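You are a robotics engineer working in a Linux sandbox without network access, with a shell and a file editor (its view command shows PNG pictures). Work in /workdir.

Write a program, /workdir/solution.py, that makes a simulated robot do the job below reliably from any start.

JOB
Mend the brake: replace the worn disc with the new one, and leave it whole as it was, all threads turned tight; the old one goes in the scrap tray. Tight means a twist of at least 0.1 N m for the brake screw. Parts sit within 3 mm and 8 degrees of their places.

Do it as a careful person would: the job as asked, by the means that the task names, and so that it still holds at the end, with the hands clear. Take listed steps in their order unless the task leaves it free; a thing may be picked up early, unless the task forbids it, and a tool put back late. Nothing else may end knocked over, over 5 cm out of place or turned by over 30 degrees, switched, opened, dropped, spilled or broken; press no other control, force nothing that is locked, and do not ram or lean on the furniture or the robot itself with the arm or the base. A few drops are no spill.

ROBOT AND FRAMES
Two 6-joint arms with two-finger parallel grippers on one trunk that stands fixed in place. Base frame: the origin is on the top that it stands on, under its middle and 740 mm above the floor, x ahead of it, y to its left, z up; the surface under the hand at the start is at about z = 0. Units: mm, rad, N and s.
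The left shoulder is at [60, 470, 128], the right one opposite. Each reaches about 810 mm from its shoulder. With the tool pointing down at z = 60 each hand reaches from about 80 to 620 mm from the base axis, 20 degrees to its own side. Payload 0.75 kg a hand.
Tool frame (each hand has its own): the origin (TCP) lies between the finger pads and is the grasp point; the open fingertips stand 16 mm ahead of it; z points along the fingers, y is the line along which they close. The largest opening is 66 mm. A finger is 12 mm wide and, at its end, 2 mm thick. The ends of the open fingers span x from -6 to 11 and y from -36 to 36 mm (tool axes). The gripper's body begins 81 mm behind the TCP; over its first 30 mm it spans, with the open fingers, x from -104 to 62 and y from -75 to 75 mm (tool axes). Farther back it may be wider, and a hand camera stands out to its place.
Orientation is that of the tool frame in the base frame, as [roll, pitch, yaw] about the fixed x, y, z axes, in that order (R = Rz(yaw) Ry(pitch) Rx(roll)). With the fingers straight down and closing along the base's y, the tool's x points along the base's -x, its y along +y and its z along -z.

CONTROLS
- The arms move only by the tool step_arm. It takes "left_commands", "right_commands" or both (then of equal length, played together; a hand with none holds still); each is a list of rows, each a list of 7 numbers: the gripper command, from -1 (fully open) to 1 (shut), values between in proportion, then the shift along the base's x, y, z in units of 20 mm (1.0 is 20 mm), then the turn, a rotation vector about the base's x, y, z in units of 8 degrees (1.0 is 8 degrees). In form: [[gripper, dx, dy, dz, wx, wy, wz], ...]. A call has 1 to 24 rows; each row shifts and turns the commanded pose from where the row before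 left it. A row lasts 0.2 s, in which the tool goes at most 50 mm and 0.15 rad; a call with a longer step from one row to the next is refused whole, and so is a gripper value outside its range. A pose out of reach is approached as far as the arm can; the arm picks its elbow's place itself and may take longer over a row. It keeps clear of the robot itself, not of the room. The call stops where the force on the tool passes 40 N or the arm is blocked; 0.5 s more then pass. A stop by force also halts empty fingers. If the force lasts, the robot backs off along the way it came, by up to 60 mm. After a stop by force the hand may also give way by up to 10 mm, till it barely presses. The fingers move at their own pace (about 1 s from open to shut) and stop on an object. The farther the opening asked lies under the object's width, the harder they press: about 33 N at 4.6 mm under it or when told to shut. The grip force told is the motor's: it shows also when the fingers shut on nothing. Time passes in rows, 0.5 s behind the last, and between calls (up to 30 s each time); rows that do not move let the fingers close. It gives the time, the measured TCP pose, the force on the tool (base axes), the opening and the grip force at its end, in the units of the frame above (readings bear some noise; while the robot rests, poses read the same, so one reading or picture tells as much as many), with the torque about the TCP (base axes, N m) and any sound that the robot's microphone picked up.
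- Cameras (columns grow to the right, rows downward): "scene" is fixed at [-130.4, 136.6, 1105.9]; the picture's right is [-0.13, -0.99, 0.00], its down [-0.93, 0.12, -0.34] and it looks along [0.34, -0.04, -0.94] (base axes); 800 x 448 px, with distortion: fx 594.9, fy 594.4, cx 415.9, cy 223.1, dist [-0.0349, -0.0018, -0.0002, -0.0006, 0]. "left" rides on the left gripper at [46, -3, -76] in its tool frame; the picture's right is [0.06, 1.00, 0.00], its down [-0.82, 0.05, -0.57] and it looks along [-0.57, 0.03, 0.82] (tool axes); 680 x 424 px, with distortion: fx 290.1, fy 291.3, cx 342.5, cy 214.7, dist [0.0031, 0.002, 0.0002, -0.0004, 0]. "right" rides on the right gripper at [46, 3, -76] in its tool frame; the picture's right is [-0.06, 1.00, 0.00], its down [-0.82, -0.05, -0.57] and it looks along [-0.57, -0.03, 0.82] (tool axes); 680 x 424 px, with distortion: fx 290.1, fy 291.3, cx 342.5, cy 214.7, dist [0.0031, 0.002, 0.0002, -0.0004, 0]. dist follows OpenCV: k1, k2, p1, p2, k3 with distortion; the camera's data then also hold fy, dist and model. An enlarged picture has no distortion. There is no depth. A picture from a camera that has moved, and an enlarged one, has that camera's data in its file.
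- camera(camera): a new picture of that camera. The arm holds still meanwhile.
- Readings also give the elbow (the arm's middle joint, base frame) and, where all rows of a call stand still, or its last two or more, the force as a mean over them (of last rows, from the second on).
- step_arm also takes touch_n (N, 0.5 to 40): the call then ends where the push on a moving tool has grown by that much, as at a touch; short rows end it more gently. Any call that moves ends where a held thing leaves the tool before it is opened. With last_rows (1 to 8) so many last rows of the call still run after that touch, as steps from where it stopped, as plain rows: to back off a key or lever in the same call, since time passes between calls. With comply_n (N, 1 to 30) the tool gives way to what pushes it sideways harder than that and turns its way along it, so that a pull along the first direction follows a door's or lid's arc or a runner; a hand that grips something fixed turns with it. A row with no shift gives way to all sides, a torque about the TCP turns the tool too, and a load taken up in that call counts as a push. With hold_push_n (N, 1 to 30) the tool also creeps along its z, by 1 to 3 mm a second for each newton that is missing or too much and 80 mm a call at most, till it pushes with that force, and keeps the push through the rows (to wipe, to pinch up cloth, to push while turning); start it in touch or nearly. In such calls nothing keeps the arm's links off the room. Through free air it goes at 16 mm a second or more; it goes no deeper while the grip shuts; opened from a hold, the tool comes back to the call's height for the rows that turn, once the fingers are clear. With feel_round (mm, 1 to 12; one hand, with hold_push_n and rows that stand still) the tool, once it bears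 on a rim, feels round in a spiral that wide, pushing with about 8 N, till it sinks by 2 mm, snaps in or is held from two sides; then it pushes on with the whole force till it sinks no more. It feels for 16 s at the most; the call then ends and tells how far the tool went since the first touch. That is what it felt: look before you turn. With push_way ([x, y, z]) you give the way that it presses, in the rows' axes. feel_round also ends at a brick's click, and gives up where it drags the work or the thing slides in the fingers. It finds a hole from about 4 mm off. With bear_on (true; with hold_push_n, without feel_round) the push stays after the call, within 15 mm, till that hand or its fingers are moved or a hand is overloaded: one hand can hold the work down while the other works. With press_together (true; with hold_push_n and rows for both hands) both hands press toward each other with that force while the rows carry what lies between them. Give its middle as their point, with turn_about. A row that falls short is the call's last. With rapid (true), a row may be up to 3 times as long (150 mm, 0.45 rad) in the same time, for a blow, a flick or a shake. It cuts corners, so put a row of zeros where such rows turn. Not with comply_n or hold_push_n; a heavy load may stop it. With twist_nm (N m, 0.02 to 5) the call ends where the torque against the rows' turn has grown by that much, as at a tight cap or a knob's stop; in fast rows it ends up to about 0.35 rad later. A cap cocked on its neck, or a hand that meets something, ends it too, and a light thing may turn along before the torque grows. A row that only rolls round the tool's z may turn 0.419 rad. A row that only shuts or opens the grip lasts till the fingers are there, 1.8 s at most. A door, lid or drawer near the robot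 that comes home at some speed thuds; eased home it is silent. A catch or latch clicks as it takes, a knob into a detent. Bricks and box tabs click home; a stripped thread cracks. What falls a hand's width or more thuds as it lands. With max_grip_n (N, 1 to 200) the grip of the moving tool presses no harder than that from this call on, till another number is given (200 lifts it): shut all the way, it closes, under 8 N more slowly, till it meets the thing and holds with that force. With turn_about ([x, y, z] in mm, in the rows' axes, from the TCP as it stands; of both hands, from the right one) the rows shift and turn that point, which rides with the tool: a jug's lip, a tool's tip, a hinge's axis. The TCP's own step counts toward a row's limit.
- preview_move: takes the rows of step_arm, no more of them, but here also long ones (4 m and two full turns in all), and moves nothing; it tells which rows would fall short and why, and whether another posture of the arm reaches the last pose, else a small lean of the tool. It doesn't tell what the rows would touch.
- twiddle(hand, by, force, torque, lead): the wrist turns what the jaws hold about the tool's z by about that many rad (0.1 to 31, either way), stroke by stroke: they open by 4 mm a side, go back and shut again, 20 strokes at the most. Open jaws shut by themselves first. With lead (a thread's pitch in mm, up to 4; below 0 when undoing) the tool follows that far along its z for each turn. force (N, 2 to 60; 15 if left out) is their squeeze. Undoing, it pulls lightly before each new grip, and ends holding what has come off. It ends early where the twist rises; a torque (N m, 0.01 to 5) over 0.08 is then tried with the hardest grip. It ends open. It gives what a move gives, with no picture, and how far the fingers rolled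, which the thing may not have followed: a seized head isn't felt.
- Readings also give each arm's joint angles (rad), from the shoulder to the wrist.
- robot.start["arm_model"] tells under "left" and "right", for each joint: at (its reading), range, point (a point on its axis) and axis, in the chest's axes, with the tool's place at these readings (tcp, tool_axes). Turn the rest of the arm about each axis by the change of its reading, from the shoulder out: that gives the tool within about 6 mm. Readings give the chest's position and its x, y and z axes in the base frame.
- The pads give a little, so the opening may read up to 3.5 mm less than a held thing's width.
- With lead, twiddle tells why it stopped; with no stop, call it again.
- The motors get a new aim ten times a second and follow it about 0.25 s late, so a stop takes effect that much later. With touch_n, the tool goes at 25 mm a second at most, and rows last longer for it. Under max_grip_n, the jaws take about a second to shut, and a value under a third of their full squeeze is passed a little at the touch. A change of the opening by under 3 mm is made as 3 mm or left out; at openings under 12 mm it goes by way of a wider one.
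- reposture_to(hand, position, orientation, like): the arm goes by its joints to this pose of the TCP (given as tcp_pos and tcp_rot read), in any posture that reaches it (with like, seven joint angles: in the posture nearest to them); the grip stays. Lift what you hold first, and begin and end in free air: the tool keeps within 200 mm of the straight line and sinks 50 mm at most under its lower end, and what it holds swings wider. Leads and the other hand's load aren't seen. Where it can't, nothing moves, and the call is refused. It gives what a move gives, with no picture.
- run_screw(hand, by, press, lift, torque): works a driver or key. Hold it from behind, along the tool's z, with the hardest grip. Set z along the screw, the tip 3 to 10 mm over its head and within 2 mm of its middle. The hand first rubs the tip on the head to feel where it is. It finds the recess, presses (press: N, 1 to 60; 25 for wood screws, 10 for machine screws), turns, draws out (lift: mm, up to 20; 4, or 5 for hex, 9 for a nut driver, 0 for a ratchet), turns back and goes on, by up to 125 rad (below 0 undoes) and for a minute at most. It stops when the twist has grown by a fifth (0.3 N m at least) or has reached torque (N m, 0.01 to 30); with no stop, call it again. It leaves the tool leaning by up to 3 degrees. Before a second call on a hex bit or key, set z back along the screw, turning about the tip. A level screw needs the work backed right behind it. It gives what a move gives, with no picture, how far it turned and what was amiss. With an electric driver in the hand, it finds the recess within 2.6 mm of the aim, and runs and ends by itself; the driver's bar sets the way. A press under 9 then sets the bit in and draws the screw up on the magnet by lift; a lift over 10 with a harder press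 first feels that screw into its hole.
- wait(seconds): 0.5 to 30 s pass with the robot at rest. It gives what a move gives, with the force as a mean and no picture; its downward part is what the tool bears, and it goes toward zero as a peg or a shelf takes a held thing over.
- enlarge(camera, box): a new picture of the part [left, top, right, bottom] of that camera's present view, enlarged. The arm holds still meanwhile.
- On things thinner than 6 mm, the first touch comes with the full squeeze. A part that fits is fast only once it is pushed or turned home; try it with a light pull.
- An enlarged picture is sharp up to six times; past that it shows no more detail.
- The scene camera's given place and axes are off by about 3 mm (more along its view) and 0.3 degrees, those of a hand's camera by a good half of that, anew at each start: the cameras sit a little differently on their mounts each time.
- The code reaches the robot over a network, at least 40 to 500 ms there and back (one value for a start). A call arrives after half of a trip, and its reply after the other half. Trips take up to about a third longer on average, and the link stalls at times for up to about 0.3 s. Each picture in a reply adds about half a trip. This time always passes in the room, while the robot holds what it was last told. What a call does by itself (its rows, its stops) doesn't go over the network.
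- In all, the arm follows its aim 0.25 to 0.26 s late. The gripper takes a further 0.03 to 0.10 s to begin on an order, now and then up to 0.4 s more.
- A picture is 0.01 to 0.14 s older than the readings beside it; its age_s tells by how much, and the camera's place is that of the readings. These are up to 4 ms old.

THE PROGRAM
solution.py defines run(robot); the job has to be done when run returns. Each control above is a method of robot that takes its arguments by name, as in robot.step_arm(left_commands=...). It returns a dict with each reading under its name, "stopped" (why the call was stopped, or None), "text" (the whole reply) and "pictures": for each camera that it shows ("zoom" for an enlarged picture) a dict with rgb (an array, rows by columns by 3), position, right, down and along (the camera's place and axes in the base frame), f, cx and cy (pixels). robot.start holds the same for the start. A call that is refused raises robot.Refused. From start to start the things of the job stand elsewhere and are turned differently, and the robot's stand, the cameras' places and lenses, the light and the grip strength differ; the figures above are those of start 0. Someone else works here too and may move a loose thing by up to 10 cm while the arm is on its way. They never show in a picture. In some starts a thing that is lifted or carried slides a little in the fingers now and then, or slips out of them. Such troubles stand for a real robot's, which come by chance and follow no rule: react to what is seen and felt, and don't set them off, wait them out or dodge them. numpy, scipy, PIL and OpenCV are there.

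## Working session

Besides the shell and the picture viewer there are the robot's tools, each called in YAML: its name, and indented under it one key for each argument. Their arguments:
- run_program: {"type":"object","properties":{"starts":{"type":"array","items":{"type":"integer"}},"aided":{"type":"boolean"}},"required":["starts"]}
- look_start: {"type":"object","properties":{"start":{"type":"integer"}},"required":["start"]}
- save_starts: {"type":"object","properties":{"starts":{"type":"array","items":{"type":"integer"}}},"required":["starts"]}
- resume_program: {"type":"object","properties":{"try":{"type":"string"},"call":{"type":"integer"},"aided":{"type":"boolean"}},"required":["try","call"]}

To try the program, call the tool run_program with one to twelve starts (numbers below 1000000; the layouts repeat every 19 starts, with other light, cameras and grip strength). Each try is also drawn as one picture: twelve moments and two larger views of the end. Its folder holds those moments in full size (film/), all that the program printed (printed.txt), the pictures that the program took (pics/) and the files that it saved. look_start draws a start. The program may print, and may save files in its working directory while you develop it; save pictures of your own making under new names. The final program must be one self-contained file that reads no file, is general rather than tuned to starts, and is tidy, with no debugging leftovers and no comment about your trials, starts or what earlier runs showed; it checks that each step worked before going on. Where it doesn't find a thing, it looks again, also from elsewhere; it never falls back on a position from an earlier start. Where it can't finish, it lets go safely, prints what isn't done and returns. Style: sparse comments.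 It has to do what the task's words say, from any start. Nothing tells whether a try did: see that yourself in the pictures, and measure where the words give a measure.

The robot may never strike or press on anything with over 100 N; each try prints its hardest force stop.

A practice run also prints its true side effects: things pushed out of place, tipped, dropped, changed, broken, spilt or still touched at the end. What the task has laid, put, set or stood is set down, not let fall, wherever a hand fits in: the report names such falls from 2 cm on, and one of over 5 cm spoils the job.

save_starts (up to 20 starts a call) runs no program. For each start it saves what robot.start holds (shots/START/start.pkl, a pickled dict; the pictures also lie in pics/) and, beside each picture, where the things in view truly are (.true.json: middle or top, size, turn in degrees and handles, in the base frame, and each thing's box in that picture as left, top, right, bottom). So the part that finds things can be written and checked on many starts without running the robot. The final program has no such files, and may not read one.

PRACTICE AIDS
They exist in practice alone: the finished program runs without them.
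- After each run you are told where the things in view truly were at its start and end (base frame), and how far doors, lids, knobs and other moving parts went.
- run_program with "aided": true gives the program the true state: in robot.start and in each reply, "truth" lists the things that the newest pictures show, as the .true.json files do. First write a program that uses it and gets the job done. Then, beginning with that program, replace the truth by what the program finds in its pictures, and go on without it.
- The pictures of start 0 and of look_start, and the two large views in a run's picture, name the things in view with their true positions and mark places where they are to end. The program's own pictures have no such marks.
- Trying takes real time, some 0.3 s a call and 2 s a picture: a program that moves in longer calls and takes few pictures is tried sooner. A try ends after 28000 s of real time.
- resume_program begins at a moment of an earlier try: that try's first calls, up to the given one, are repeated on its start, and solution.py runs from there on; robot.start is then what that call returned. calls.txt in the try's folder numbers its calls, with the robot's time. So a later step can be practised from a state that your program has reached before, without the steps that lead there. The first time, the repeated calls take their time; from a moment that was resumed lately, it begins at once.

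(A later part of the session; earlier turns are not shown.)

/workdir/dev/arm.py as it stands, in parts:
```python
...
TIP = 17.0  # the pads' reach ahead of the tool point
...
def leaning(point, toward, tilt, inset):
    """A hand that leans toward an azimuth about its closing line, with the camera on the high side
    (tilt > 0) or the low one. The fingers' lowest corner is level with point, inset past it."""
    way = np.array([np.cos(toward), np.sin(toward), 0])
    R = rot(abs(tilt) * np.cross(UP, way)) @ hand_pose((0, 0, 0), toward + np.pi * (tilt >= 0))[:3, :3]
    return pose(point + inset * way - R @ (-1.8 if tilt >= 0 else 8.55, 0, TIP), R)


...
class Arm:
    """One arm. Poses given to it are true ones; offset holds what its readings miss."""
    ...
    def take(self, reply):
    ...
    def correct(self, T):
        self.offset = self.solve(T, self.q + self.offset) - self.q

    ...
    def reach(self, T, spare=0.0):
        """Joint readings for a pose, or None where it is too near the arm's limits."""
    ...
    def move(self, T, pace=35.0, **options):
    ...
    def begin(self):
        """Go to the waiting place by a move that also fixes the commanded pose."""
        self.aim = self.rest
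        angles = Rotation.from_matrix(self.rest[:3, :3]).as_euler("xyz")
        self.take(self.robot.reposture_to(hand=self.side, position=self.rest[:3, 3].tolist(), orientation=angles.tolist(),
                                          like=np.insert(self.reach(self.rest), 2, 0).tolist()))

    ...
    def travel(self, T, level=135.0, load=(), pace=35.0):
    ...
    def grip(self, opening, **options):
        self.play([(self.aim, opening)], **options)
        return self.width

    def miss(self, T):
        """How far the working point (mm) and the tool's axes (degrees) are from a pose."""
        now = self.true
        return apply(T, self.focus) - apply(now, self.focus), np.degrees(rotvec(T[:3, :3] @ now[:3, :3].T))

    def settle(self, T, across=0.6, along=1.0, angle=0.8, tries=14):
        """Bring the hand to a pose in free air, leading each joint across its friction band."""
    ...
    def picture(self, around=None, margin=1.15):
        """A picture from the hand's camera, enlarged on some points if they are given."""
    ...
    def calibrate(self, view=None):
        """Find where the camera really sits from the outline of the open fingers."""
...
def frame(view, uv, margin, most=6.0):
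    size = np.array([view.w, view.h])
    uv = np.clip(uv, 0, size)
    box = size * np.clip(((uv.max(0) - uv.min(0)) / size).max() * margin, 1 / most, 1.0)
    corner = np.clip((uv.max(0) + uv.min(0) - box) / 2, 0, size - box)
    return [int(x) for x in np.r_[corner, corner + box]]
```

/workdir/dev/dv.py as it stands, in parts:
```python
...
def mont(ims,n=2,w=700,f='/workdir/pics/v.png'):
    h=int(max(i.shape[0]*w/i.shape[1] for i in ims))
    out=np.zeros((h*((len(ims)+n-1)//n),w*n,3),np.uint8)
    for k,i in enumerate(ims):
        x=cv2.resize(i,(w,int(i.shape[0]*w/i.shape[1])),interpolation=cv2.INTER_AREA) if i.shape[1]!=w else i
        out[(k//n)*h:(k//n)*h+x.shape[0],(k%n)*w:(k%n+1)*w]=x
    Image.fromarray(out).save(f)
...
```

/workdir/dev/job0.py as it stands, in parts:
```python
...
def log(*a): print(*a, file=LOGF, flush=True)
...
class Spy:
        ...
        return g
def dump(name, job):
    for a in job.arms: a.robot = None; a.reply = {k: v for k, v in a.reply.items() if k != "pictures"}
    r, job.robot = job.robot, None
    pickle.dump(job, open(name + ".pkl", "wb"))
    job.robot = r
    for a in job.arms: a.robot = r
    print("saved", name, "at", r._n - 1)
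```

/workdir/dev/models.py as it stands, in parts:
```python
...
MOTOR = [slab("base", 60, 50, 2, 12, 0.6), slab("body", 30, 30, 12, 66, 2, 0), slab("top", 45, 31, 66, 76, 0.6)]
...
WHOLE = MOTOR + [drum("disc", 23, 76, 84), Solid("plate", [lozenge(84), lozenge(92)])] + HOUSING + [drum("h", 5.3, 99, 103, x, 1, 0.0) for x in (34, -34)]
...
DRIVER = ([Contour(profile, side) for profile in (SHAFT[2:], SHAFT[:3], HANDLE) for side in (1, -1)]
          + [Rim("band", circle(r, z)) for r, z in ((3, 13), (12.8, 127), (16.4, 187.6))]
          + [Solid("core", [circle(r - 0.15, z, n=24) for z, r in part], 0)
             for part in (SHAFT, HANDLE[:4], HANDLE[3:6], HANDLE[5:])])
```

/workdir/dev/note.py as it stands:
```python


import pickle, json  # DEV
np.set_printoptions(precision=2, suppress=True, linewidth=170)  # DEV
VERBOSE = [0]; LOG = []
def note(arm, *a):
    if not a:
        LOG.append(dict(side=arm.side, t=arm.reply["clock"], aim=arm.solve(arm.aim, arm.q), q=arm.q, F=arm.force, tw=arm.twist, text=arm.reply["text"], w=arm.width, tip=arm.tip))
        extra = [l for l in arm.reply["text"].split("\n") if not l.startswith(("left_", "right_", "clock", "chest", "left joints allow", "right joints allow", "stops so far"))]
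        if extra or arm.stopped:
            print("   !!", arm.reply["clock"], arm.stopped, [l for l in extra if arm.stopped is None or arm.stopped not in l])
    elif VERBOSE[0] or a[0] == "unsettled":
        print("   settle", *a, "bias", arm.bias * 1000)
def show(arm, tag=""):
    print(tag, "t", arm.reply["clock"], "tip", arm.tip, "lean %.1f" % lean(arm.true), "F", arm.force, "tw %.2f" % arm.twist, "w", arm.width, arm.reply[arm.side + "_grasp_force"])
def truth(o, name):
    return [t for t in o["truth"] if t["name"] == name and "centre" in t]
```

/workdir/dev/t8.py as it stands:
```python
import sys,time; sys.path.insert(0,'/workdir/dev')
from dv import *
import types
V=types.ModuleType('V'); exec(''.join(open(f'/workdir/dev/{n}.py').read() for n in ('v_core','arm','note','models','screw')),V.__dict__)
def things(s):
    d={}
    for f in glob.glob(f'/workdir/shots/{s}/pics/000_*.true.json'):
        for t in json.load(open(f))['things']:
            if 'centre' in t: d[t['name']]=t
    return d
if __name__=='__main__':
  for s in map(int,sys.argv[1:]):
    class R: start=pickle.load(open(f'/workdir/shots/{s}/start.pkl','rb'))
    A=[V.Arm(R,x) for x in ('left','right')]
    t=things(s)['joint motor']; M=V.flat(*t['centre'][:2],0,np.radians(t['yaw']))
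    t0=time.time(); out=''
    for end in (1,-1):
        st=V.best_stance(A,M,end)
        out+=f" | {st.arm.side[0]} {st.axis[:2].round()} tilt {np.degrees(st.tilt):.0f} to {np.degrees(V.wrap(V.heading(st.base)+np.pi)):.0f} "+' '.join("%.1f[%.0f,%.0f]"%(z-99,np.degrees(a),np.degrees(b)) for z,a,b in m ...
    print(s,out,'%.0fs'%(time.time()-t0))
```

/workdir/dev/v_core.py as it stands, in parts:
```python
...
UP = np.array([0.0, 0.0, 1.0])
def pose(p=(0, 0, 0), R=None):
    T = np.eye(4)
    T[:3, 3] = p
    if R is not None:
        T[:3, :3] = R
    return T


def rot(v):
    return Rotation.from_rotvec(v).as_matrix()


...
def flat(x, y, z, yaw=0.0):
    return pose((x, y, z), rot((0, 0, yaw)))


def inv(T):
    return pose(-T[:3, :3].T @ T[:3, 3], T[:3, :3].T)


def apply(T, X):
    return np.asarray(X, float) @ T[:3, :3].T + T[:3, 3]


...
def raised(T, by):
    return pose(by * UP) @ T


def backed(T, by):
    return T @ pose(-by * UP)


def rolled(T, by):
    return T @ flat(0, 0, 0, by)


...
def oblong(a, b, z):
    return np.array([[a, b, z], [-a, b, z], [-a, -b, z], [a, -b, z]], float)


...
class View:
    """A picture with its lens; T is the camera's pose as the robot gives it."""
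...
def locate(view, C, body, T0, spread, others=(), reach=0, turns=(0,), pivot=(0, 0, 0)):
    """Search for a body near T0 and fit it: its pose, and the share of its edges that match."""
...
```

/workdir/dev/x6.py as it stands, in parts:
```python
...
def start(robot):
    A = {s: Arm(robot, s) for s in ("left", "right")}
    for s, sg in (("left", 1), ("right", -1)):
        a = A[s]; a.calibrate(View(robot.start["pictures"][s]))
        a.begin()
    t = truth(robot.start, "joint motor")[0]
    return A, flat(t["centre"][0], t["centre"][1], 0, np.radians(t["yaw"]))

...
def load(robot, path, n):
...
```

run_program:
  starts: [1,9,18]
  aided: true

```text
start 1: the program ran to its end; ended at 272 s after 170 calls; force stops 0; side effects: none; picture: runs/037_start1/film.png
truly, at the start (base frame, mm): joint motor middle [253.0, -59.0, 52.0], turned -100.0 degrees; new disc middle [9.0, 98.0, 10.0], turned -153.0 degrees; pressure plate middle [253.0, -59.0, 88.0], turned -100.0 degrees; green magnet housing middle [253.0, -59.0, 102.0], turned -100.0 degrees; brake screw middle [259.0, -26.0, 96.0], turned -100.0 degrees; brake screw middle [248.0, -93.0, 96.0], turned -100.0 degrees; scrap tray top [133.0, -247.0, 4.0], turned -110.0 degrees; brake leaflet middle [470.0, 19.0, 133.0], turned -83.0 degrees; cross screwdriver middle [205.0, 253.0, 24.0], turned -78.0 degrees; scrap tray middle [133.0, -247.0, 15.0], turned -110.0 degrees; repair board middle [127.0, 236.0, 9.0], turned -78.0 degrees
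truly, at the end (base frame, mm): joint motor middle [278.0, -94.0, 52.0], turned 178.0 degrees; new disc middle [9.0, 98.0, 10.0], turned -153.0 degrees; pressure plate middle [278.0, -94.0, 88.0], turned 177.0 degrees; green magnet housing middle [278.0, -94.0, 102.0], turned 179.0 degrees; brake screw middle [312.0, -95.0, 96.0], turned 179.0 degrees; scrap tray top [133.0, -247.0, 4.0], turned -110.0 degrees; cross screwdriver middle [205.0, 253.0, 24.0], turned -78.0 degrees; scrap tray middle [133.0, -247.0, 15.0], turned -110.0 degrees; repair board middle [127.0, 236.0, 9.0], turned -78.0 degrees; red hose plug middle [147.0, 692.0, 16.0], turned 0.0 degrees
   settle unsettled [-1.25  0.82 -0.62] [-1.24  0.69  0.56] bias [ 4.66 -9.92 -0.48  5.79 -4.92 -2.72]
   settle unsettled [-2.36 -0.34 -0.11] [-1.84  0.45  0.12] bias [-3.71 -5.42 -4.1   0.8  -3.33  4.14]
   settle unsettled [-3.    0.15 -0.11] [-1.65  1.66  0.08] bias [-12.85  -4.64  -5.27  -1.81  -4.09  -3.58]
   settle unsettled [-0.98  0.23 -0.4 ] [-0.   -0.67  0.08] bias [ -8.77  -6.14 -14.05   0.89   2.85  -0.9 ]
   settle unsettled [-1.54 -0.24 -1.  ] [-0.29 -0.78  0.12] bias [-3.25 -5.93  1.6   2.26  0.48  0.79]
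   settle unsettled [-0.64  0.26 -0.09] [ 0.4  -0.86  0.  ] bias [ -3.23  -7.2  -12.26   1.2    0.55  -2.33]
saved at 170

start 9: the program ran to its end; ended at 294 s after 170 calls; force stops 0; side effects: none; picture: runs/037_start9/film.png
truly, at the start (base frame, mm): joint motor middle [171.0, -14.0, 52.0], turned -129.0 degrees; new disc middle [82.0, 196.0, 13.0], turned 149.0 degrees; pressure plate middle [171.0, -14.0, 88.0], turned -129.0 degrees; green magnet housing middle [171.0, -14.0, 102.0], turned -129.0 degrees; brake screw middle [192.0, 13.0, 96.0], turned -129.0 degrees; brake screw middle [149.0, -40.0, 96.0], turned -129.0 degrees; worn disc middle [171.0, -14.0, 80.0], turned -129.0 degrees; scrap tray top [132.0, -247.0, 4.0], turned -94.0 degrees; brake leaflet middle [446.0, -2.0, 133.0], turned -82.0 degrees; scrap tray middle [132.0, -247.0, 15.0], turned -94.0 degrees; cross screwdriver middle [224.0, 246.0, 24.0], turned -85.0 degrees; repair board middle [145.0, 239.0, 9.0], turned -85.0 degrees
truly, at the end (base frame, mm): joint motor middle [172.0, -14.0, 52.0], turned -130.0 degrees; new disc middle [82.0, 196.0, 13.0], turned 149.0 degrees; pressure plate middle [171.0, -14.0, 88.0], turned -130.0 degrees; green magnet housing middle [172.0, -14.0, 102.0], turned -130.0 degrees; brake screw middle [193.0, 12.0, 96.0], turned -127.0 degrees; brake screw middle [150.0, -40.0, 100.0], turned -92.0 degrees; worn disc middle [171.0, -14.0, 80.0], turned -130.0 degrees; scrap tray top [132.0, -247.0, 4.0], turned -94.0 degrees; cross screwdriver middle [224.0, 246.0, 24.0], turned -85.0 degrees; repair board middle [145.0, 239.0, 9.0], turned -85.0 degrees; scrap tray middle [132.0, -247.0, 15.0], turned -94.0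 degrees
   !! 77.7 None ["right hand out of reach, approached as far as the arm can: row 2 (row 2: the arm would meet the robot's body; short by 0.0 mm and 0.07 rad)"]
   !! 81.8 None ["right hand out of reach, approached as far as the arm can: row 14 (row 14: the arm would meet the robot's body; short by 0.0 mm and 0.349 rad)"]
   !! 168.9 stopped in row 12 (left hand): the held thing left the tool; the commanded pose is now the measured one []
   settle unsettled [-0.4   0.27 -1.3 ] [ 1.27  1.55 -0.28] bias [  3.75 -16.47   1.21   0.27   0.35   4.17]
   settle unsettled [ 0.27 -0.96  0.11] [ 0.72 -0.82 -0.01] bias [ -6.26 -10.63  13.72  16.77 -16.84  -5.76]
   settle unsettled [-0.28  1.49 -1.47] [ 1.52 -1.02 -0.  ] bias [ -5.98  -9.91  10.45  19.25 -10.94  -7.45]
saved at 170

start 18: the program ran to its end; ended at 421 s after 294 calls; force stops 0; side effects: none; picture: runs/037_start18/film.png
truly, at the start (base frame, mm): joint motor middle [112.0, 29.0, 52.0], turned -92.0 degrees; new disc middle [265.0, 15.0, 4.0], turned -145.0 degrees; pressure plate middle [112.0, 29.0, 88.0], turned -92.0 degrees; green magnet housing middle [112.0, 29.0, 102.0], turned -92.0 degrees; brake screw middle [113.0, 63.0, 96.0], turned -92.0 degrees; brake screw middle [111.0, -5.0, 96.0], turned -92.0 degrees; worn disc middle [112.0, 29.0, 80.0], turned -92.0 degrees; scrap tray top [120.0, -241.0, 4.0], turned -92.0 degrees; brake leaflet middle [450.0, -12.0, 133.0], turned -101.0 degrees; cross screwdriver middle [213.0, 262.0, 24.0], turned -81.0 degrees; scrap tray middle [120.0, -241.0, 15.0], turned -92.0 degrees; repair board middle [134.0, 250.0, 9.0], turned -81.0 degrees
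truly, at the end (base frame, mm): joint motor middle [113.0, 30.0, 52.0], turned -93.0 degrees; new disc middle [265.0, 15.0, 4.0], turned -145.0 degrees; pressure plate middle [112.0, 29.0, 88.0], turned -93.0 degrees; green magnet housing middle [113.0, 29.0, 102.0], turned -92.0 degrees; brake screw middle [114.0, 64.0, 98.0], turned 158.0 degrees; brake screw middle [111.0, -4.0, 99.0], turned -75.0 degrees; worn disc middle [112.0, 29.0, 80.0], turned -93.0 degrees; scrap tray top [120.0, -241.0, 4.0], turned -92.0 degrees; cross screwdriver middle [213.0, 262.0, 24.0], turned -81.0 degrees; repair board middle [134.0, 250.0, 9.0], turned -81.0 degrees; scrap tray middle [120.0, -241.0, 15.0], turned -92.0 degrees
; short by 7.0 mm and 0.017 rad)"]
   !! 225.8 stopped in row 6 (right hand): the held thing left the tool; the commanded pose is now the measured one []
   !! 226.9 None ["right hand out of reach, approached as far as the arm can: row 1 (row 1: the arm would meet the robot's body; short by 14.0 mm and 0.035 rad)"]
   !! 228.0 None ["right hand out of reach, approached as far as the arm can: row 2 (row 2: the arm would meet the robot's body; short by 1.0 mm and 0.192 rad)"]
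   !! 228.8 None ["right hand out of reach, approached as far as the arm can: row 1 (row 1: the arm would meet the robot's body; short by 11.0 mm and 0.035 rad)"]
   !! 229.9 None ["right hand out of reach, approached as far as the arm can: row 2 (row 2: the arm would meet the robot's body; short by 1.0 mm and 0.209 rad)"]
   !! 237.7 stopped in row 11 (right hand): the held thing left the tool; the commanded pose is now the measured one []
   !! 239.0 None ["right hand out of reach, approached as far as the arm can: row 1 (row 1: the arm would meet the robot's body; short by 17.0 mm and 0.035 rad)"]
   !! 240.1 None ["right hand out of reach, approached as far as the arm can: row 2 (row 2: the arm would meet the robot's body; short by 1.0 mm and 0.349 rad)"]
   !! 242.9 None ["right hand out of reach, approached as far as the arm can: row 2 (row 2: the arm would meet the robot's body; short by 0.0 mm and 0.175 rad)"]
   !! 321.4 stopped in row 9 (left hand): the held thing left the tool; the commanded pose is now the measured one []
   settle unsettled [ 0.6  -0.32 -0.13] [-0.08  1.01 -0.36] bias [-0.56 -5.75 -5.66 11.96 -1.62 -6.02]
   settle unsettled [12.47  1.88 -2.  ] [ 0.11 -0.41  0.62] bias [-42.97  -5.65   4.84 -24.97  -5.23  -4.61]
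   settle unsettled [-15.59  -3.27   1.06] [-0.36  1.11 -1.47] bias [-3.97 -5.55  4.56 14.03 -0.1  -9.42]
   settle unsettled [ 0.09 -0.67  0.76] [ 0.03 -0.55  0.05] bias [ 1.64 -7.77 -0.88 12.99 -0.91 -5.01]
   settle unsettled [ 9.22  3.15 -1.82] [-0.14  0.21  0.39] bias [-35.36  -7.57   1.94 -24.01  12.21   6.79]
   settle unsettled [-11.52  -1.28  -1.48] [ 0.03  0.89 -0.88] bias [ 1.64 -5.79  8.25  5.71  1.82  2.77]
   !! 409.9 None ["left hand out of reach, approached as far as the arm can: row 1 (row 1: the arm would meet the robot's body; short by 3.0 mm and 0.017 rad)"]
   !! 411.8 None ["left hand out of reach, approached as far as the arm can: row 6 (row 6: the arm would meet the robot's body; short by 1.0 mm and 0.262 rad)"]
saved at 294
```

```bash
cd /workdir; head -40 runs/037_start1/log.txt | cut -c1-150; echo; head -34 runs/037_start9/log.txt | cut -c1-150
```

```text
stance right 0.0 [array([101.1 ,  12.  , 150.01]), array([102.6 ,   9.  , 150.01]), array([103.2 ,   6.38, 149.63])]
sight 0.76 [1.6  3.14 0.21] [-0.09 -1.29 -0.1 ]
sight 0.89 [-0.29 -1.64  1.07] [ 0.45 -0.07  0.1 ]
sight 0.85 [-0.16  0.11 -0.2 ] [-0.03 -0.06 -0.05]
head 0.78 [-0.43 -0.13  0.6 ] 0.45 34 [ 0.01 -0.02  1.02] (96.0, -100.0)
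  miss [-0.04 -0.58 -0.21] [-0.5   0.67  0.  ] roll 81 z 101.1 (96.0, -100.0) 24.8
  miss [-1.36  1.01 -1.11] [-0.55  0.7  -0.  ] roll 12 z 101.1 (96.0, 22.0) 29.7
  miss [ 6.4   0.99 -1.35] [-1.12  0.17 -0.  ] roll 12 z 101.1 (97.0, 66.0) 39.5
head 0.13 [-0.31 -0.54  0.03] 0.37 33 [0.01 0.01 0.83] (97.0, 165.0)
  miss [ 4.44 -0.34  0.27] [-0.28  1.09 -0.  ] roll 12 z 101.1 (97.0, 165.0) 48.6
  miss [ 4.5  -0.72 -0.05] [-1.52 -0.11  0.  ] roll 12 z 101.1 (97.0, -107.0) 59.0
  miss [0.48 0.2  1.43] [-1.54  1.37 -0.02] roll 12 z 102.6 (97.0, -30.0) 69.2
head 0.15 [-0.43 -0.28  0.18] 0.42 37 [ 0.   -0.01  0.26] (98.0, 105.0)
  miss [-1.87  0.11 -1.4 ] [-0.11 -0.72  0.  ] roll 9 z 102.6 (98.0, 105.0) 79.3
  miss [1.35 1.12 1.74] [ 0.19 -1.16 -0.  ] roll 9 z 103.2 (98.0, 166.0) 89.8
  miss [ 0.12 -0.1   0.33] [ 0.55 -1.05 -0.  ] roll 6 z 103.2 (98.0, -75.0) 100.1
head 0.17 [ 0.1  -0.14 -0.1 ] 0.41 35 [-0.   -0.    1.02] (99.0, 40.0)
  miss [ 1.29 -0.2   1.05] [ 0.86 -1.3  -0.01] roll 6 z 103.2 (99.0, 40.0) 105.3
  miss [-0.29 -0.26  0.83] [ 1.05 -1.05 -0.01] roll 7 z 103.2 (99.0, 146.0) 112.5
  miss [ 0.39 -0.15 -1.05] [ 1.39 -1.35 -0.02] roll 6 z 103.2 (99.0, -82.0) 119.4
head 0.16 [ 0.09  0.1  -0.11] 0.40 36 [-0.01 -0.    4.12] (100.0, 34.0)
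  miss [ 1.03 -0.06  1.16] [ 1.68 -1.5  -0.02] roll 7 z 103.2 (100.0, 34.0) 126.5
  miss [ 0.61 -0.33 -0.6 ] [ 0.15 -0.63 -0.  ] roll 6 z 103.2 (100.0, 169.0) 134.4
head 0.15 [ 0.34  0.24 -0.24] 0.47 42 [-0.    0.    4.83] (100.0, -46.0)
head 0.09 [-0.05  0.54 -0.11] 0.45 39 [-0.02 -0.01  3.74] (100.0, -47.0)
stance left 0.0 [array([101.1 ,  15.  , 150.01]), array([101.1 ,  15.  , 150.01]), array([103.2 ,   9.  , 150.01])]
sight 0.36 [-18.15  25.24 -11.64] [-0.92  0.48 -5.39]
sight 0.22 [-1.71  6.02 -4.49] [-0.22 -0.81 -5.64]
sight 0.13 [-0.09 -0.16 -0.73] [-0.31  0.15  0.65]
head 0.09 [-0.06  0.19 -0.32] 0.39 29 [-0.01 -0.01  2.7 ] None
  miss [ 0.75 -0.78 -0.3 ] [-0.14  0.04  0.  ] roll 82 z 101.1 None 172.3
  miss [ 0.33 -0.23 -0.4 ] [0.02 0.11 0.  ] roll 15 z 101.1 None 179.9
  miss [ 0.11 -0.25 -0.9 ] [-0.04  0.17 -0.  ] roll 15 z 101.1 None 184.7
head 0.10 [-0.13 -0.03  0.05] 0.00 0 [0.   0.   0.01] None
  miss [-0.    0.42 -0.2 ] [0.2  0.23 0.  ] roll 15 z 101.1 None 192.8
  miss [ 0.21 -0.57  0.6 ] [-0.09  0.17 -0.  ] roll 15 z 101.1 None 197.9
  miss [ 0.3  -0.77  1.4 ] [-0.09  0.23 -0.  ] roll 16 z 101.1 None 202.7
head 0.08 [ 0.03  0.09 -0.28] 0.01 1 [-0.    0.    1.02] None
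  miss [ 0.35 -0.57 -1.4 ] [-0.09  0.06 -0.  ] roll 15 z 101.1 None 208.3
  miss [-0.12  0.95  2.4 ] [0.32 0.29 0.  ] roll 16 z 102.9 None 216.7

stance right 6.000000000000001 [array([ 100.8 , -144.01,  -36.  ]), array([ 102.3 , -150.01,  -33.  ]), array([ 102.9 , -140.63,    2.62])]
sight 0.60 [-10.7    4.69   8.34] [ 2.19  2.9  -7.1 ]
sight 0.73 [ 0.8  -0.16 -1.94] [ 0.07  0.93 -0.31]
sight 0.72 [-0.1  -0.37  0.13] [0.09 0.08 0.15]
head 0.64 [0.54 0.77 0.57] 0.30 28 [-0.    0.01  2.03] (96.0, -129.0)
  miss [ 0.15 -0.17 -0.26] [ 0.09  0.02 -0.01] roll -90 z 100.8 (96.0, -129.0) 28.2
  miss [ 1.57 -0.47 -0.87] [-0.04 -0.04  0.  ] roll -144 z 100.8 (96.0, -20.0) 32.8
  miss [ 1.47 -0.56 -0.81] [-0.22  0.31  0.04] roll -144 z 100.8 (96.0, 84.0) 40.2
head 0.58 [-1.51  0.19 -0.45] 0.33 25 [-0.   -0.    0.08] (97.0, -172.0)
  miss [ 1.46 -0.46  0.25] [-0.4   0.66  0.08] roll -144 z 101.4 (97.0, -172.0) 47.9
  miss [ 1.33 -0.25 -0.22] [-0.46  0.78  0.09] roll -150 z 101.4 (97.0, -59.0) 56.0
  miss [ 1.74 -1.12 -0.47] [-0.62  1.13  0.13] roll -150 z 101.4 (97.0, 47.0) 63.7
head 0.77 [-1.03 -0.85  0.48] 0.49 38 [ 0.   -0.01  1.61] (98.0, 156.0)
  miss [ 1.83 -0.46 -0.51] [-0.49  1.25  0.12] roll -150 z 101.4 (98.0, 156.0) 71.4
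  miss [-0.15 -0.92  0.52] [-0.6   1.91  0.19] roll -132 z 102.3 (98.0, 156.0) 77.7
  miss [ 1.82 -0.08  0.81] [-0.48  1.7   0.16] roll -129 z 102.3 (98.0, -108.0) 81.8
head 0.74 [-1.19 -0.8  -1.43] 0.33 25 [-0.01  0.01  1.33] (98.0, 2.0)
  miss [ 0.29 -0.62 -0.55] [-1.07 -0.22  0.07] roll -150 z 102.6 (98.0, 2.0) 89.4
  miss [ 0.72 -2.37 -0.98] [-1.4  -0.07  0.11] roll -150 z 102.9 (99.0, 115.0) 94.8
  miss [ 0.36 -1.64 -1.33] [-1.18  0.36  0.12] roll -141 z 102.9 (99.0, -107.0) 102.9
head 0.57 [-1.54  0.44 -0.49] 0.39 29 [-0.   -0.    0.19] (99.0, 27.0)
  miss [ 0.21  0.54 -0.9 ] [-0.61  0.47  0.08] roll -140 z 102.9 (99.0, 27.0) 110.2
  miss [-0.04 -0.43  0.31] [-0.99  0.78  0.14] roll -140 z 102.9 (100.0, 166.0) 120.7
  miss [-0.08 -1.13  0.11] [-1.09  0.92  0.16] roll -141 z 102.9 (100.0, -64.0) 126.0
head 0.55 [-1.34  0.04 -0.78] 0.36 27 [ 0.   -0.   -0.13] (100.0, -91.0)
  miss [ 0.11 -0.86  0.18] [-0.95  1.07  0.16] roll -141 z 102.9 (100.0, -91.0) 133.5
head 0.70 [-0.86  0.02 -2.13] 0.45 33 [ 0.01 -0.01 -0.19] (100.0, -91.0)
head 0.83 [-1.5  -0.11  1.26] 0.57 42 [-0.03 -0.03  3.69] (100.0, -91.0)
stance left 0.0 [array([101.1 ,  12.  , 150.01]), array([101.1 ,  12.  , 150.01]), array([103.2 ,   6.38, 149.63])]
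sight 0.70 [-6.28 -9.03 -0.72] [-0.83  0.07 -0.57]
sight 0.81 [0.18 2.38 0.45] [-0.6   0.31  0.11]
sight 0.81 [ 0.18 -0.15  0.27] [-0.16 -0.05 -0.08]
head 0.73 [-0.02 -0.22  0.82] 0.56 38 [ 0.   -0.06  0.12] (96.0, -129.0)
  miss [-0.7  -0.12  0.07] [ 1.15 -0.58  0.  ] roll 81 z 101.1 (96.0, -129.0) 164.4
```

```bash
cd /workdir; python - <<'EOF'
import glob,pickle,sys
sys.path.insert(0,'dev')
from dv import *
fs=sorted(glob.glob('runs/037_start1/head*.pkl'))[:3]+sorted(glob.glob('runs/037_start9/head*.pkl'))[:3]
mont([pickle.load(open(f,'rb'))[0] for f in fs],3,450)
EOF
grep -c . runs/037_start1/log.txt; tail -22 runs/037_start9/log.txt | cut -c1-130
```

```text
50
sight 0.81 [ 0.18 -0.15  0.27] [-0.16 -0.05 -0.08]
head 0.73 [-0.02 -0.22  0.82] 0.56 38 [ 0.   -0.06  0.12] (96.0, -129.0)
  miss [-0.7  -0.12  0.07] [ 1.15 -0.58  0.  ] roll 81 z 101.1 (96.0, -129.0) 164.4
  miss [-3.69 -6.15  1.7 ] [-0.07 -0.52 -0.  ] roll 60 z 101.1 (96.0, -127.0) 168.9
  miss [ 0.02  0.37 -4.16] [ 0.99  2.36 -0.01] roll 12 z 101.1 (96.0, -127.0) 179.7
head 0.68 [0.45 0.04 0.92] 0.74 62 [ 0.01 -0.03  0.18] (96.0, -127.0)
  miss [-1.46 -0.51 -1.44] [1.6  1.22 0.01] roll 12 z 101.1 (96.0, -127.0) 189.6
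  miss [-0.15 -1.82 -1.25] [1.61 0.76 0.01] roll 12 z 101.1 (96.0, -127.0) 200.2
  miss [-0.34 -0.43 -1.21] [0.17 0.12 0.  ] roll 13 z 101.1 (96.0, -127.0) 210.3
head 0.68 [0.43 0.15 0.8 ] 0.63 53 [ 0.02 -0.03  0.19] (96.0, -127.0)
  miss [-1.65  0.2   0.65] [0.55 0.1  0.  ] roll 12 z 102.9 (96.0, -127.0) 217.4
  miss [-0.57 -0.55  0.96] [ 0.41 -0.2  -0.  ] roll 10 z 103.2 (96.0, -127.0) 226.3
  miss [-0.29 -1.05  0.75] [ 0.4  -0.57 -0.  ] roll 7 z 103.2 (96.0, -127.0) 233.4
head 0.69 [0.36 0.32 0.89] 0.78 57 [ 0.01 -0.04  0.13] (96.0, -127.0)
  miss [-0.28 -2.16  0.75] [ 0.35 -0.67 -0.  ] roll 7 z 103.2 (96.0, -127.0) 242.3
  miss [-0.46 -1.88  0.62] [ 0.62 -0.78 -0.  ] roll 6 z 103.2 (96.0, -127.0) 253.4
  miss [-1.6   0.52  0.76] [ 1.25 -0.6  -0.  ] roll 7 z 103.2 (96.0, -127.0) 259.6
head 0.70 [-0.18  0.57  0.9 ] 0.68 54 [ 0.03 -0.03  0.12] (96.0, -127.0)
  miss [ 0.24  0.45 -0.03] [ 1.05 -1.08 -0.01] roll 7 z 103.2 (96.0, -127.0) 270.1
  miss [0.48 0.86 0.76] [ 1.11 -1.22 -0.01] roll 7 z 103.2 (96.0, -127.0) 275.6
head 0.70 [0.08 0.41 0.99] 0.70 56 [ 0.03 -0.03  0.16] (96.0, -127.0)
head 0.69 [-0.17  1.45 -0.92] 0.60 46 [-0.01  0.    0.61] (96.0, -127.0)
```

View /workdir/pics/v.png

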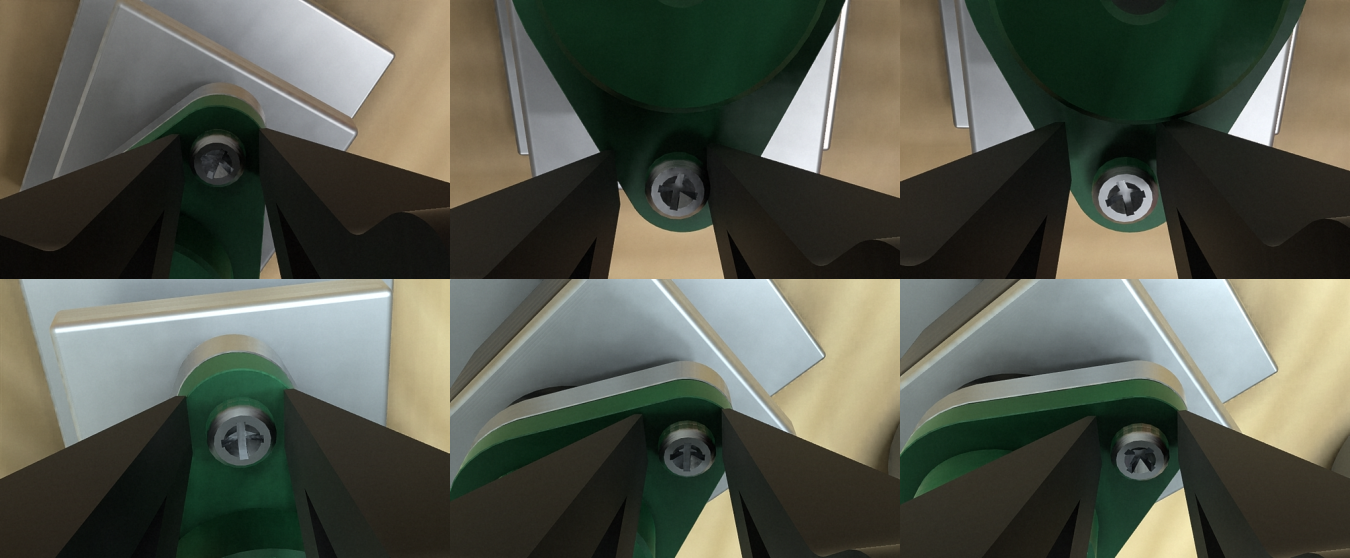

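```bash
cd /workdir; cut -c1-110 runs/037_start18/log.txt | awk 'NR<=22 || (NR>44 && NR<72)'; grep -n stance runs/037_start18/log.txt | cut -c1-170
```

```text
stance right 20.0 [array([100.8, -12. ,  12. ]), array([101.7, -39. ,  39. ]), array([102.9 , -92.63,  50.62])
sight 0.94 [-0.57 -0.85  3.98] [ 0.13  2.66 -1.02]
sight 0.90 [-0.11 -0.5  -0.4 ] [-0.06  0.07 -0.07]
sight 0.89 [ 0.04  0.46 -0.85] [0.   0.07 0.06]
head 0.91 [-0.52  0.99 -0.41] 0.66 45 [-0.02 -0.03  1.42] (96.0, -92.0)
  miss [-0.52 -0.47  0.62] [ 0.01 -0.23 -0.06] roll 0 z 100.8 (96.0, -92.0) 23.3
  miss [-1.36 -0.04  1.07] [ 0.08 -0.06 -0.04] roll -12 z 100.8 (96.0, -92.0) 26.8
  miss [-3.06 -1.2  -2.76] [-0.19 -0.05  0.04] roll -11 z 100.8 (96.0, -92.0) 34.7
head 0.80 [ 0.15  0.33 -0.73] 0.56 40 [ 0.01 -0.03  1.42] (96.0, -91.0)
  miss [-2.63  1.35  1.08] [0.27 0.33 0.  ] roll -15 z 100.8 (96.0, -91.0) 43.3
  miss [-1.79  0.56  0.58] [-0.14 -0.32 -0.04] roll -15 z 100.8 (96.0, -91.0) 50.9
  miss [-2.72  0.97 -1.71] [-0.35 -0.57 -0.03] roll -15 z 100.8 (96.0, -91.0) 55.1
head 0.77 [ 0.45  0.19 -1.15] 0.52 33 [ 0.01 -0.04  1.27] (96.0, -52.0)
  miss [-0.58  1.44  0.9 ] [0.   0.06 0.01] roll -15 z 100.8 (96.0, -52.0) 61.9
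  miss [-0.11  0.45  0.93] [-0.52 -0.09  0.13] roll -15 z 100.8 (96.0, -28.0) 66.7
  miss [ 0.93 -0.54  0.13] [-0.9  -0.77  0.07] roll -15 z 100.8 (96.0, -2.0) 72.6
head 0.77 [ 0.46  0.64 -0.9 ] 0.56 40 [ 0.03 -0.02  1.43] (96.0, 37.0)
  miss [-0.91  0.39  0.52] [-0.59 -0.44  0.06] roll -15 z 100.8 (96.0, 37.0) 80.6
  miss [0.54 0.63 0.86] [-0.7  -0.69  0.04] roll -15 z 100.8 (96.0, 63.0) 84.4
  miss [ 0.88 -1.02  0.42] [-1.16 -0.74  0.16] roll -15 z 100.8 (96.0, 87.0) 91.5
head 0.78 [ 0.13  0.45 -0.8 ] 0.61 41 [ 0.04 -0.01  1.6 ] (97.0, 127.0)
  miss [0.15 0.74 0.16] [-0.68 -0.69  0.03] roll -15 z 100.8 (97.0, 127.0) 96.5
head 0.69 [-1.21  0.85 -0.02] 0.41 28 [-0.01  0.    1.47] (99.0, 165.0)
  miss [ 0.36  3.56 -3.93] [-1.59 -0.37  0.36] roll -39 z 101.7 (99.0, 165.0) 207.6
  miss [-1.13 -1.91  2.55] [-1.9   1.72  0.95] roll 21 z 102.0 (99.0, 161.0) 211.4
  miss [-2.7   3.84 -5.91] [-1.3  -0.65  0.22] roll -35 z 102.0 (99.0, -170.0) 219.2
head 0.78 [ 0.04  0.41 -0.01] 0.61 46 [-0.04  0.05  3.54] (99.0, -170.0)
  miss [ 0.98 -1.67 -4.27] [-1.91  0.9   0.77] roll 27 z 102.0 (99.0, -170.0) 222.3
  miss [-3.03 -0.77 -3.34] [-2.27  1.21  0.95] roll 31 z 102.3 (99.0, -138.0) 225.8
  miss [ 0.17 -1.53 -4.42] [-2.2   1.2   0.92] roll 34 z 102.3 (99.0, -138.0) 228.0
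head 0.75 [-0.16  0.05 -0.43] 0.55 44 [0.01 0.01 3.06] (99.0, -138.0)
  miss [ 0.84 -1.16 -4.13] [-1.94  1.1   0.83] roll 34 z 102.6 (99.0, -138.0) 229.9
  miss [-2.84  1.75 -2.37] [-0.34  1.08  0.35] roll -72 z 102.9 (99.0, -73.0) 237.7
  miss [ 0.61 -0.31 -2.76] [-0.55  1.05  0.4 ] roll -72 z 102.9 (99.0, -74.0) 240.1
head 0.66 [ 0.38  1.89 -2.81] 0.51 40 [-0.03  0.01  3.58] (99.0, -74.0)
head 0.75 [ 0.61  1.64 -0.27] 0.52 33 [-0.05  0.01  3.43] (99.0, -74.0)
stance left 14.999999999999998 [array([100.8, -18. ,  18. ]), array([101.7 , -55.12,  88.13]), array([102.6 , 
sight 0.83 [1.95 3.44 2.07] [ 1.44  0.1  -0.22]
sight 0.94 [0.81 0.01 1.23] [-0.32  0.5  -0.22]
sight 0.93 [-0.1   0.14 -0.09] [0.05 0.11 0.08]
head 0.96 [-0.03  0.31  0.77] 0.57 39 [-0.    0.01  0.45] (96.0, -92.0)
  miss [-0.12  0.43  0.26] [-0.29 -0.58  0.16] roll -0 z 100.8 (96.0, -92.0) 267.4
  miss [ 1.31 -0.   -0.16] [-0.41 -0.7   0.2 ] roll -17 z 100.8 (96.0, -59.0) 270.8
  miss [-0.45 -0.72  0.1 ] [-0.41 -0.21  0.12] roll -21 z 100.8 (96.0, -9.0) 276.7
head 0.79 [-0.26  0.5  -0.08] 0.53 40 [-0.    0.03  0.99] (96.0, 37.0)
  miss [-0.48 -1.03  0.11] [-0.44 -0.11  0.11] roll -24 z 100.8 (96.0, 37.0) 280.2
  miss [-0.23 -0.48 -0.27] [-0.27  0.01  0.05] roll -27 z 100.8 (96.0, 88.0) 286.9
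  miss [ 0.01 -1.14 -0.99] [-0.42 -0.09  0.1 ] roll -30 z 100.8 (97.0, 132.0) 290.5
head 0.81 [-0.23  0.13 -0.29] 0.75 60 [-0.04  0.03  2.57] (97.0, -178.0)
1:stance right 20.0 [array([100.8, -12. ,  12. ]), array([101.7, -39. ,  39. ]), array([102.9 , -92.63,  50.62])]
59:stance left 14.999999999999998 [array([100.8, -18. ,  18. ]), array([101.7 , -55.12,  88.13]), array([102.6 , -26.62, 116.63])]
```

```bash
cd /workdir/dev
cat > t18.py <<'EOF'
from t8 import *
L=pickle.load(open('/workdir/dev/layouts.pkl','rb'))
class R: start=pickle.load(open('/workdir/shots/1/start.pkl','rb'))
A={x:V.Arm(R,x) for x in ('left','right')}
for k in range(19):
    m=L[k]['joint motor']; M=V.flat(*m['centre'][:2],0,np.radians(m['yaw']))
    out=''
    for s in (('right','left') if m['yaw']<0 else ('left','right')):
      a=A[s]; out+=' | '+s[0]
      for Ln in (180,165):
        for end in (1,-1):
            tip=V.apply(M,(34*end,0,112)); best=None
            for t in np.arange(0,30,1.):
                for ph in np.radians(np.arange(0,360,10)):
                    Rm=V.leaning(np.zeros(3),ph,np.radians(t),0)[:3,:3]; T=V.pose(tip-Ln*Rm[:,2],Rm)
                    if any(a.reach(V.rolled(T,r)) is not None for r in (0,2)): best=t;break
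                if best is not None: break
            out+=' %3d'%(best if best is not None else 99)
        out+='  '
    print('%2d'%k,out)
EOF
python t18.py
```

```text
 0  | r   3   2     3   2   | l  20  10    20  10  
 1  | r   0   3     0   2   | l  18  10    17   9  
 2  | r   0   1     0   1   | l  16   8    15   7  
 3  | l   0   0     0   0   | r  21  12    21  11  
 4  | r   9  13     9  13   | l  10   6    10   6  
 5  | r   2   2     2   1   | l  14   4    13   3  
 6  | l   0   3     0   2   | r  13  10    12   9  
 7  | r   9   7     9   6   | l  11   1    11   1  
 8  | r   5   0     5   0   | l  16   7    16   6  
 9  | r   4   5     4   4   | l  10   2     9   0  
10  | l   3   9     3   9   | r  16  11    16  11  
11  | r   1   5     0   3   | l  13   5    12   3  
12  | l   0   0     0   0   | r  19  11    18  10  
13  | r   5   3     5   3   | l  16   7    16   6  
14  | l   5   6     5   6   | r  13   5    13   5  
15  | l   3   5     3   3   | r  11   3    10   1  
16  | r   2   8     2   7   | l  11   5     9   5  
17  | r   0   2     0   2   | l  18  10    17   9  
18  | r  11  16    11  16   | l  11   8    11   8  
```

```bash
cd /workdir/dev
python - <<'EOF'
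s=open('job0.py').read()
i=s.index("LOGF =")
open('dbg.py','w').write("\n\n"+s[i:s.index("def dump")]+'''
def save(name, job):
    state = {k: v for k, v in job.__dict__.items() if k not in ("robot", "arms")}
    arms = [{k: v for k, v in a.__dict__.items() if k not in ("robot", "reply")} for a in job.arms]
    pickle.dump((state, arms), open(name + ".pkl", "wb")); print("saved", name, "at", job.robot._n - 1 + BASE[0])
BASE = [0]
def load(robot, path, n, call=0):
    state, arms = pickle.load(open("/workdir/runs/" + path + ".pkl", "rb")); BASE[0] = call
    now = robot.start; robot = Spy(robot); robot.start = pickle.load(open("/workdir/shots/%d/start.pkl" % n, "rb"))
    job = Job.__new__(Job); job.__dict__.update(state); job.robot = robot; job.arms = []
    for d in arms:
        a = Arm.__new__(Arm); a.__dict__.update(d); a.robot = robot; a.reply = now; job.arms.append(a)
        if a.side + "_tcp_pos" in now: a.take(now)
    return job
''')
EOF
cat > x16.py <<'EOF'


def crosswise(at, back=0.0, side=0.0):
    """A hand across the driver's handle, in the driver's frame."""
    R = rot((0, -back, 0)) @ np.c_[UP, (0, 1, 0), (-1, 0, 0)]
    return flat(0, 0, 0, side) @ pose((-9, 0, at) - R @ (3.4, 0, TIP), R)


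def lengthwise(at, yaw):
    return flat(0, 0, 0, yaw) @ pose((0, 0, at + TIP), np.diag([1.0, -1.0, -1.0]))


class Job:
    def __init__(self, robot):
        self.robot = robot
        self.arms = [Arm(robot, side) for side in ("left", "right")]

    def sight(self, arm, reach=0, others=()):
        M = self.motor
        view = arm.picture(apply(M, np.vstack([oblong(60, 50, 12), oblong(45, 31, 100)])), 1.05 + reach / 60)
        T, share = locate(view, arm.eye, WHOLE, M, (8, 8, 8, 3, 3, 3), others, reach, np.radians([0, -5, 5]), (0, 0, 90))
        new = M @ inv(T) @ arm.true
        log("sight %.2f" % share, *arm.miss(new))
        if share > 0.55:
            arm.correct(new)
        return share > 0.55

    def see_driver(self, arm, D, reach, spread=(8, 8, 8, 4, 4, .01), others=()):
        view = arm.picture()
        T, share = locate(view, arm.eye, DRIVER, D, spread, others, reach, (0,), (0, 0, 150))
        log("driver %.2f" % share, "tool", apply(inv(arm.true) @ T, [(0, 0, 0), (0, 0, 150)]).ravel(), "w", arm.width, arm.reply["clock"])
        return T


def run(robot):
    robot = Spy(robot); job = Job(robot)
    for a in job.arms: a.calibrate(View(robot.start["pictures"][a.side])); a.begin()
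    t = truth(robot.start, "joint motor")[0]; M = job.motor = flat(t["centre"][0], t["centre"][1], 0, np.radians(t["yaw"]))
    t = truth(robot.start, "cross screwdriver")[0]
    D = flat(*t["centre"], np.radians(t["yaw"])) @ pose((102, 0, 0), np.c_[UP, (0, 1, 0), (-1, 0, 0)])
    g, r = job.arms if t["centre"][1] > 0 else job.arms[::-1]; s = np.sign(t["centre"][1])
    for a in (r, g):
        a.travel(pose((30, 0, 0)) @ backed(leaning(apply(M, (0, 0, 112)), 0.0 + 0.7 * np.sign(a.rest[1, 3]), 0.3, 0), 70)); job.sight(a, 35); job.sight(a)
        if a is r: a.travel(a.rest)
    H = crosswise(122)
    g.travel(backed(D @ H, 70)); D = job.see_driver(g, D, 25)
    g.grip(42); g.move(backed(D @ H, 30)); D = job.see_driver(g, D, 8)
    g.move(backed(D @ H, 3), 15); g.settle(D @ H, 1.0, 1.0, 1.5); g.grip(0)
    G = inv(H); g.move(raised(g.true, 40), 15); G = inv(g.true) @ job.see_driver(g, g.true @ G, 0)
    job.home = D
    u = np.array([0, -s, 1]) / 2 ** .5; x = np.array([0, s, 1]) / 2 ** .5
    P = pose(np.array([235, 0, 250]) - 140 * u, np.c_[x, np.cross(u, x), u])
    log(g.travel(P @ inv(G), 130, [apply(G, [(0, 0, 0), (0, 0, 204)])]))
    P = job.see_driver(g, g.true @ G, 0)
    K = max((lengthwise(135, y) for y in (np.pi / 2, -np.pi / 2)), key=lambda K: (P @ K)[0, 0])
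    log(r.reach(P @ K), r.reach(backed(P @ K, 110)))
    r.opening = 52; r.travel(backed(P @ K, 110), 250)
    for back, reach in ((75, 25), (25, 8), (0, 0)):
        P = job.see_driver(r, P, reach)
        r.move(backed(P @ K, back + 3), 20); r.settle(backed(P @ K, back), 0.6, 1.5, 0.6)
    P = job.see_driver(r, P, 0); r.settle(P @ K, 0.5, 1.5, 0.5); P = job.see_driver(r, P, 0)
    robot.camera(camera="scene"); g.picture()
    r.grip(0); job.see_driver(r, P, 0)
    g.grip(52); g.move(backed(g.true, 50), 20); P = job.see_driver(r, P, 0)
    job.G = inv(r.true) @ P
    g.travel(g.rest, 200); job.see_driver(r, r.true @ job.G, 0)
    save("taken", job)
EOF
cd ..; cat dev/v_core.py dev/arm.py dev/note.py dev/models.py dev/dbg.py dev/x16.py > solution.py; python -c "import solution"; rm -f log.txt
```

```text
(no output)
```

run_program:
  starts: [9,18]
  aided: true

```text
start 9: the program ran to its end; ended at 112 s after 82 calls; force stops 0; side effects: br driver is still touched; picture: runs/038_start9/film.png
truly, at the start (base frame, mm): joint motor middle [171.0, -14.0, 52.0], turned -129.0 degrees; new disc middle [82.0, 196.0, 13.0], turned 149.0 degrees; pressure plate middle [171.0, -14.0, 88.0], turned -129.0 degrees; green magnet housing middle [171.0, -14.0, 102.0], turned -129.0 degrees; brake screw middle [192.0, 13.0, 96.0], turned -129.0 degrees; brake screw middle [149.0, -40.0, 96.0], turned -129.0 degrees; worn disc middle [171.0, -14.0, 80.0], turned -129.0 degrees; scrap tray top [132.0, -247.0, 4.0], turned -94.0 degrees; brake leaflet middle [446.0, -2.0, 133.0], turned -82.0 degrees; scrap tray middle [132.0, -247.0, 15.0], turned -94.0 degrees; cross screwdriver middle [224.0, 246.0, 24.0], turned -85.0 degrees; repair board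 middle [145.0, 239.0, 9.0], turned -85.0 degrees
truly, at the end (base frame, mm): joint motor middle [171.0, -14.0, 52.0], turned -129.0 degrees; new disc middle [82.0, 196.0, 13.0], turned 149.0 degrees; pressure plate middle [171.0, -14.0, 88.0], turned -129.0 degrees; green magnet housing middle [171.0, -14.0, 102.0], turned -129.0 degrees; brake screw middle [192.0, 13.0, 96.0], turned -129.0 degrees; brake screw middle [149.0, -40.0, 96.0], turned -129.0 degrees; worn disc middle [171.0, -14.0, 80.0], turned -129.0 degrees; scrap tray top [132.0, -247.0, 4.0], turned -94.0 degrees; cross screwdriver middle [235.0, 29.0, 222.0], turned 90.0 degrees; brake leaflet middle [446.0, -2.0, 133.0], turned -82.0 degrees; scrap tray middle [132.0, -247.0, 15.0], turned -94.0 degrees; repair board middle [145.0, 239.0, 9.0], turned -85.0 degrees; red hose plug middle [147.0, 692.0, 16.0], turned 0.0 degrees; green hose plug middle [106.0, 692.0, 16.0], turned 0.0 degrees; blue hose plug middle [65.0, 692.0, 16.0], turned 0.0 degrees
saved taken at 82

start 18: the program ran to its end; ended at 96 s after 70 calls; force stops 0; side effects: br driver is still touched; picture: runs/038_start18/film.png
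truly, at the start (base frame, mm): joint motor middle [112.0, 29.0, 52.0], turned -92.0 degrees; new disc middle [265.0, 15.0, 4.0], turned -145.0 degrees; pressure plate middle [112.0, 29.0, 88.0], turned -92.0 degrees; green magnet housing middle [112.0, 29.0, 102.0], turned -92.0 degrees; brake screw middle [113.0, 63.0, 96.0], turned -92.0 degrees; brake screw middle [111.0, -5.0, 96.0], turned -92.0 degrees; worn disc middle [112.0, 29.0, 80.0], turned -92.0 degrees; scrap tray top [120.0, -241.0, 4.0], turned -92.0 degrees; brake leaflet middle [450.0, -12.0, 133.0], turned -101.0 degrees; cross screwdriver middle [213.0, 262.0, 24.0], turned -81.0 degrees; scrap tray middle [120.0, -241.0, 15.0], turned -92.0 degrees; repair board middle [134.0, 250.0, 9.0], turned -81.0 degrees
truly, at the end (base frame, mm): joint motor middle [112.0, 29.0, 52.0], turned -92.0 degrees; new disc middle [265.0, 15.0, 4.0], turned -145.0 degrees; pressure plate middle [112.0, 29.0, 88.0], turned -92.0 degrees; green magnet housing middle [112.0, 29.0, 102.0], turned -92.0 degrees; brake screw middle [113.0, 63.0, 96.0], turned -92.0 degrees; brake screw middle [111.0, -5.0, 96.0], turned -92.0 degrees; worn disc middle [112.0, 29.0, 80.0], turned -92.0 degrees; scrap tray top [120.0, -241.0, 4.0], turned -92.0 degrees; cross screwdriver middle [235.0, 32.0, 223.0], turned 92.0 degrees; brake leaflet middle [450.0, -12.0, 133.0], turned -101.0 degrees; scrap tray middle [120.0, -241.0, 15.0], turned -92.0 degrees; repair board middle [134.0, 250.0, 9.0], turned -81.0 degrees; red hose plug middle [147.0, 692.0, 16.0], turned 0.0 degrees; green hose plug middle [106.0, 692.0, 16.0], turned 0.0 degrees; blue hose plug middle [65.0, 692.0, 16.0], turned 0.0 degrees
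saved taken at 70
```

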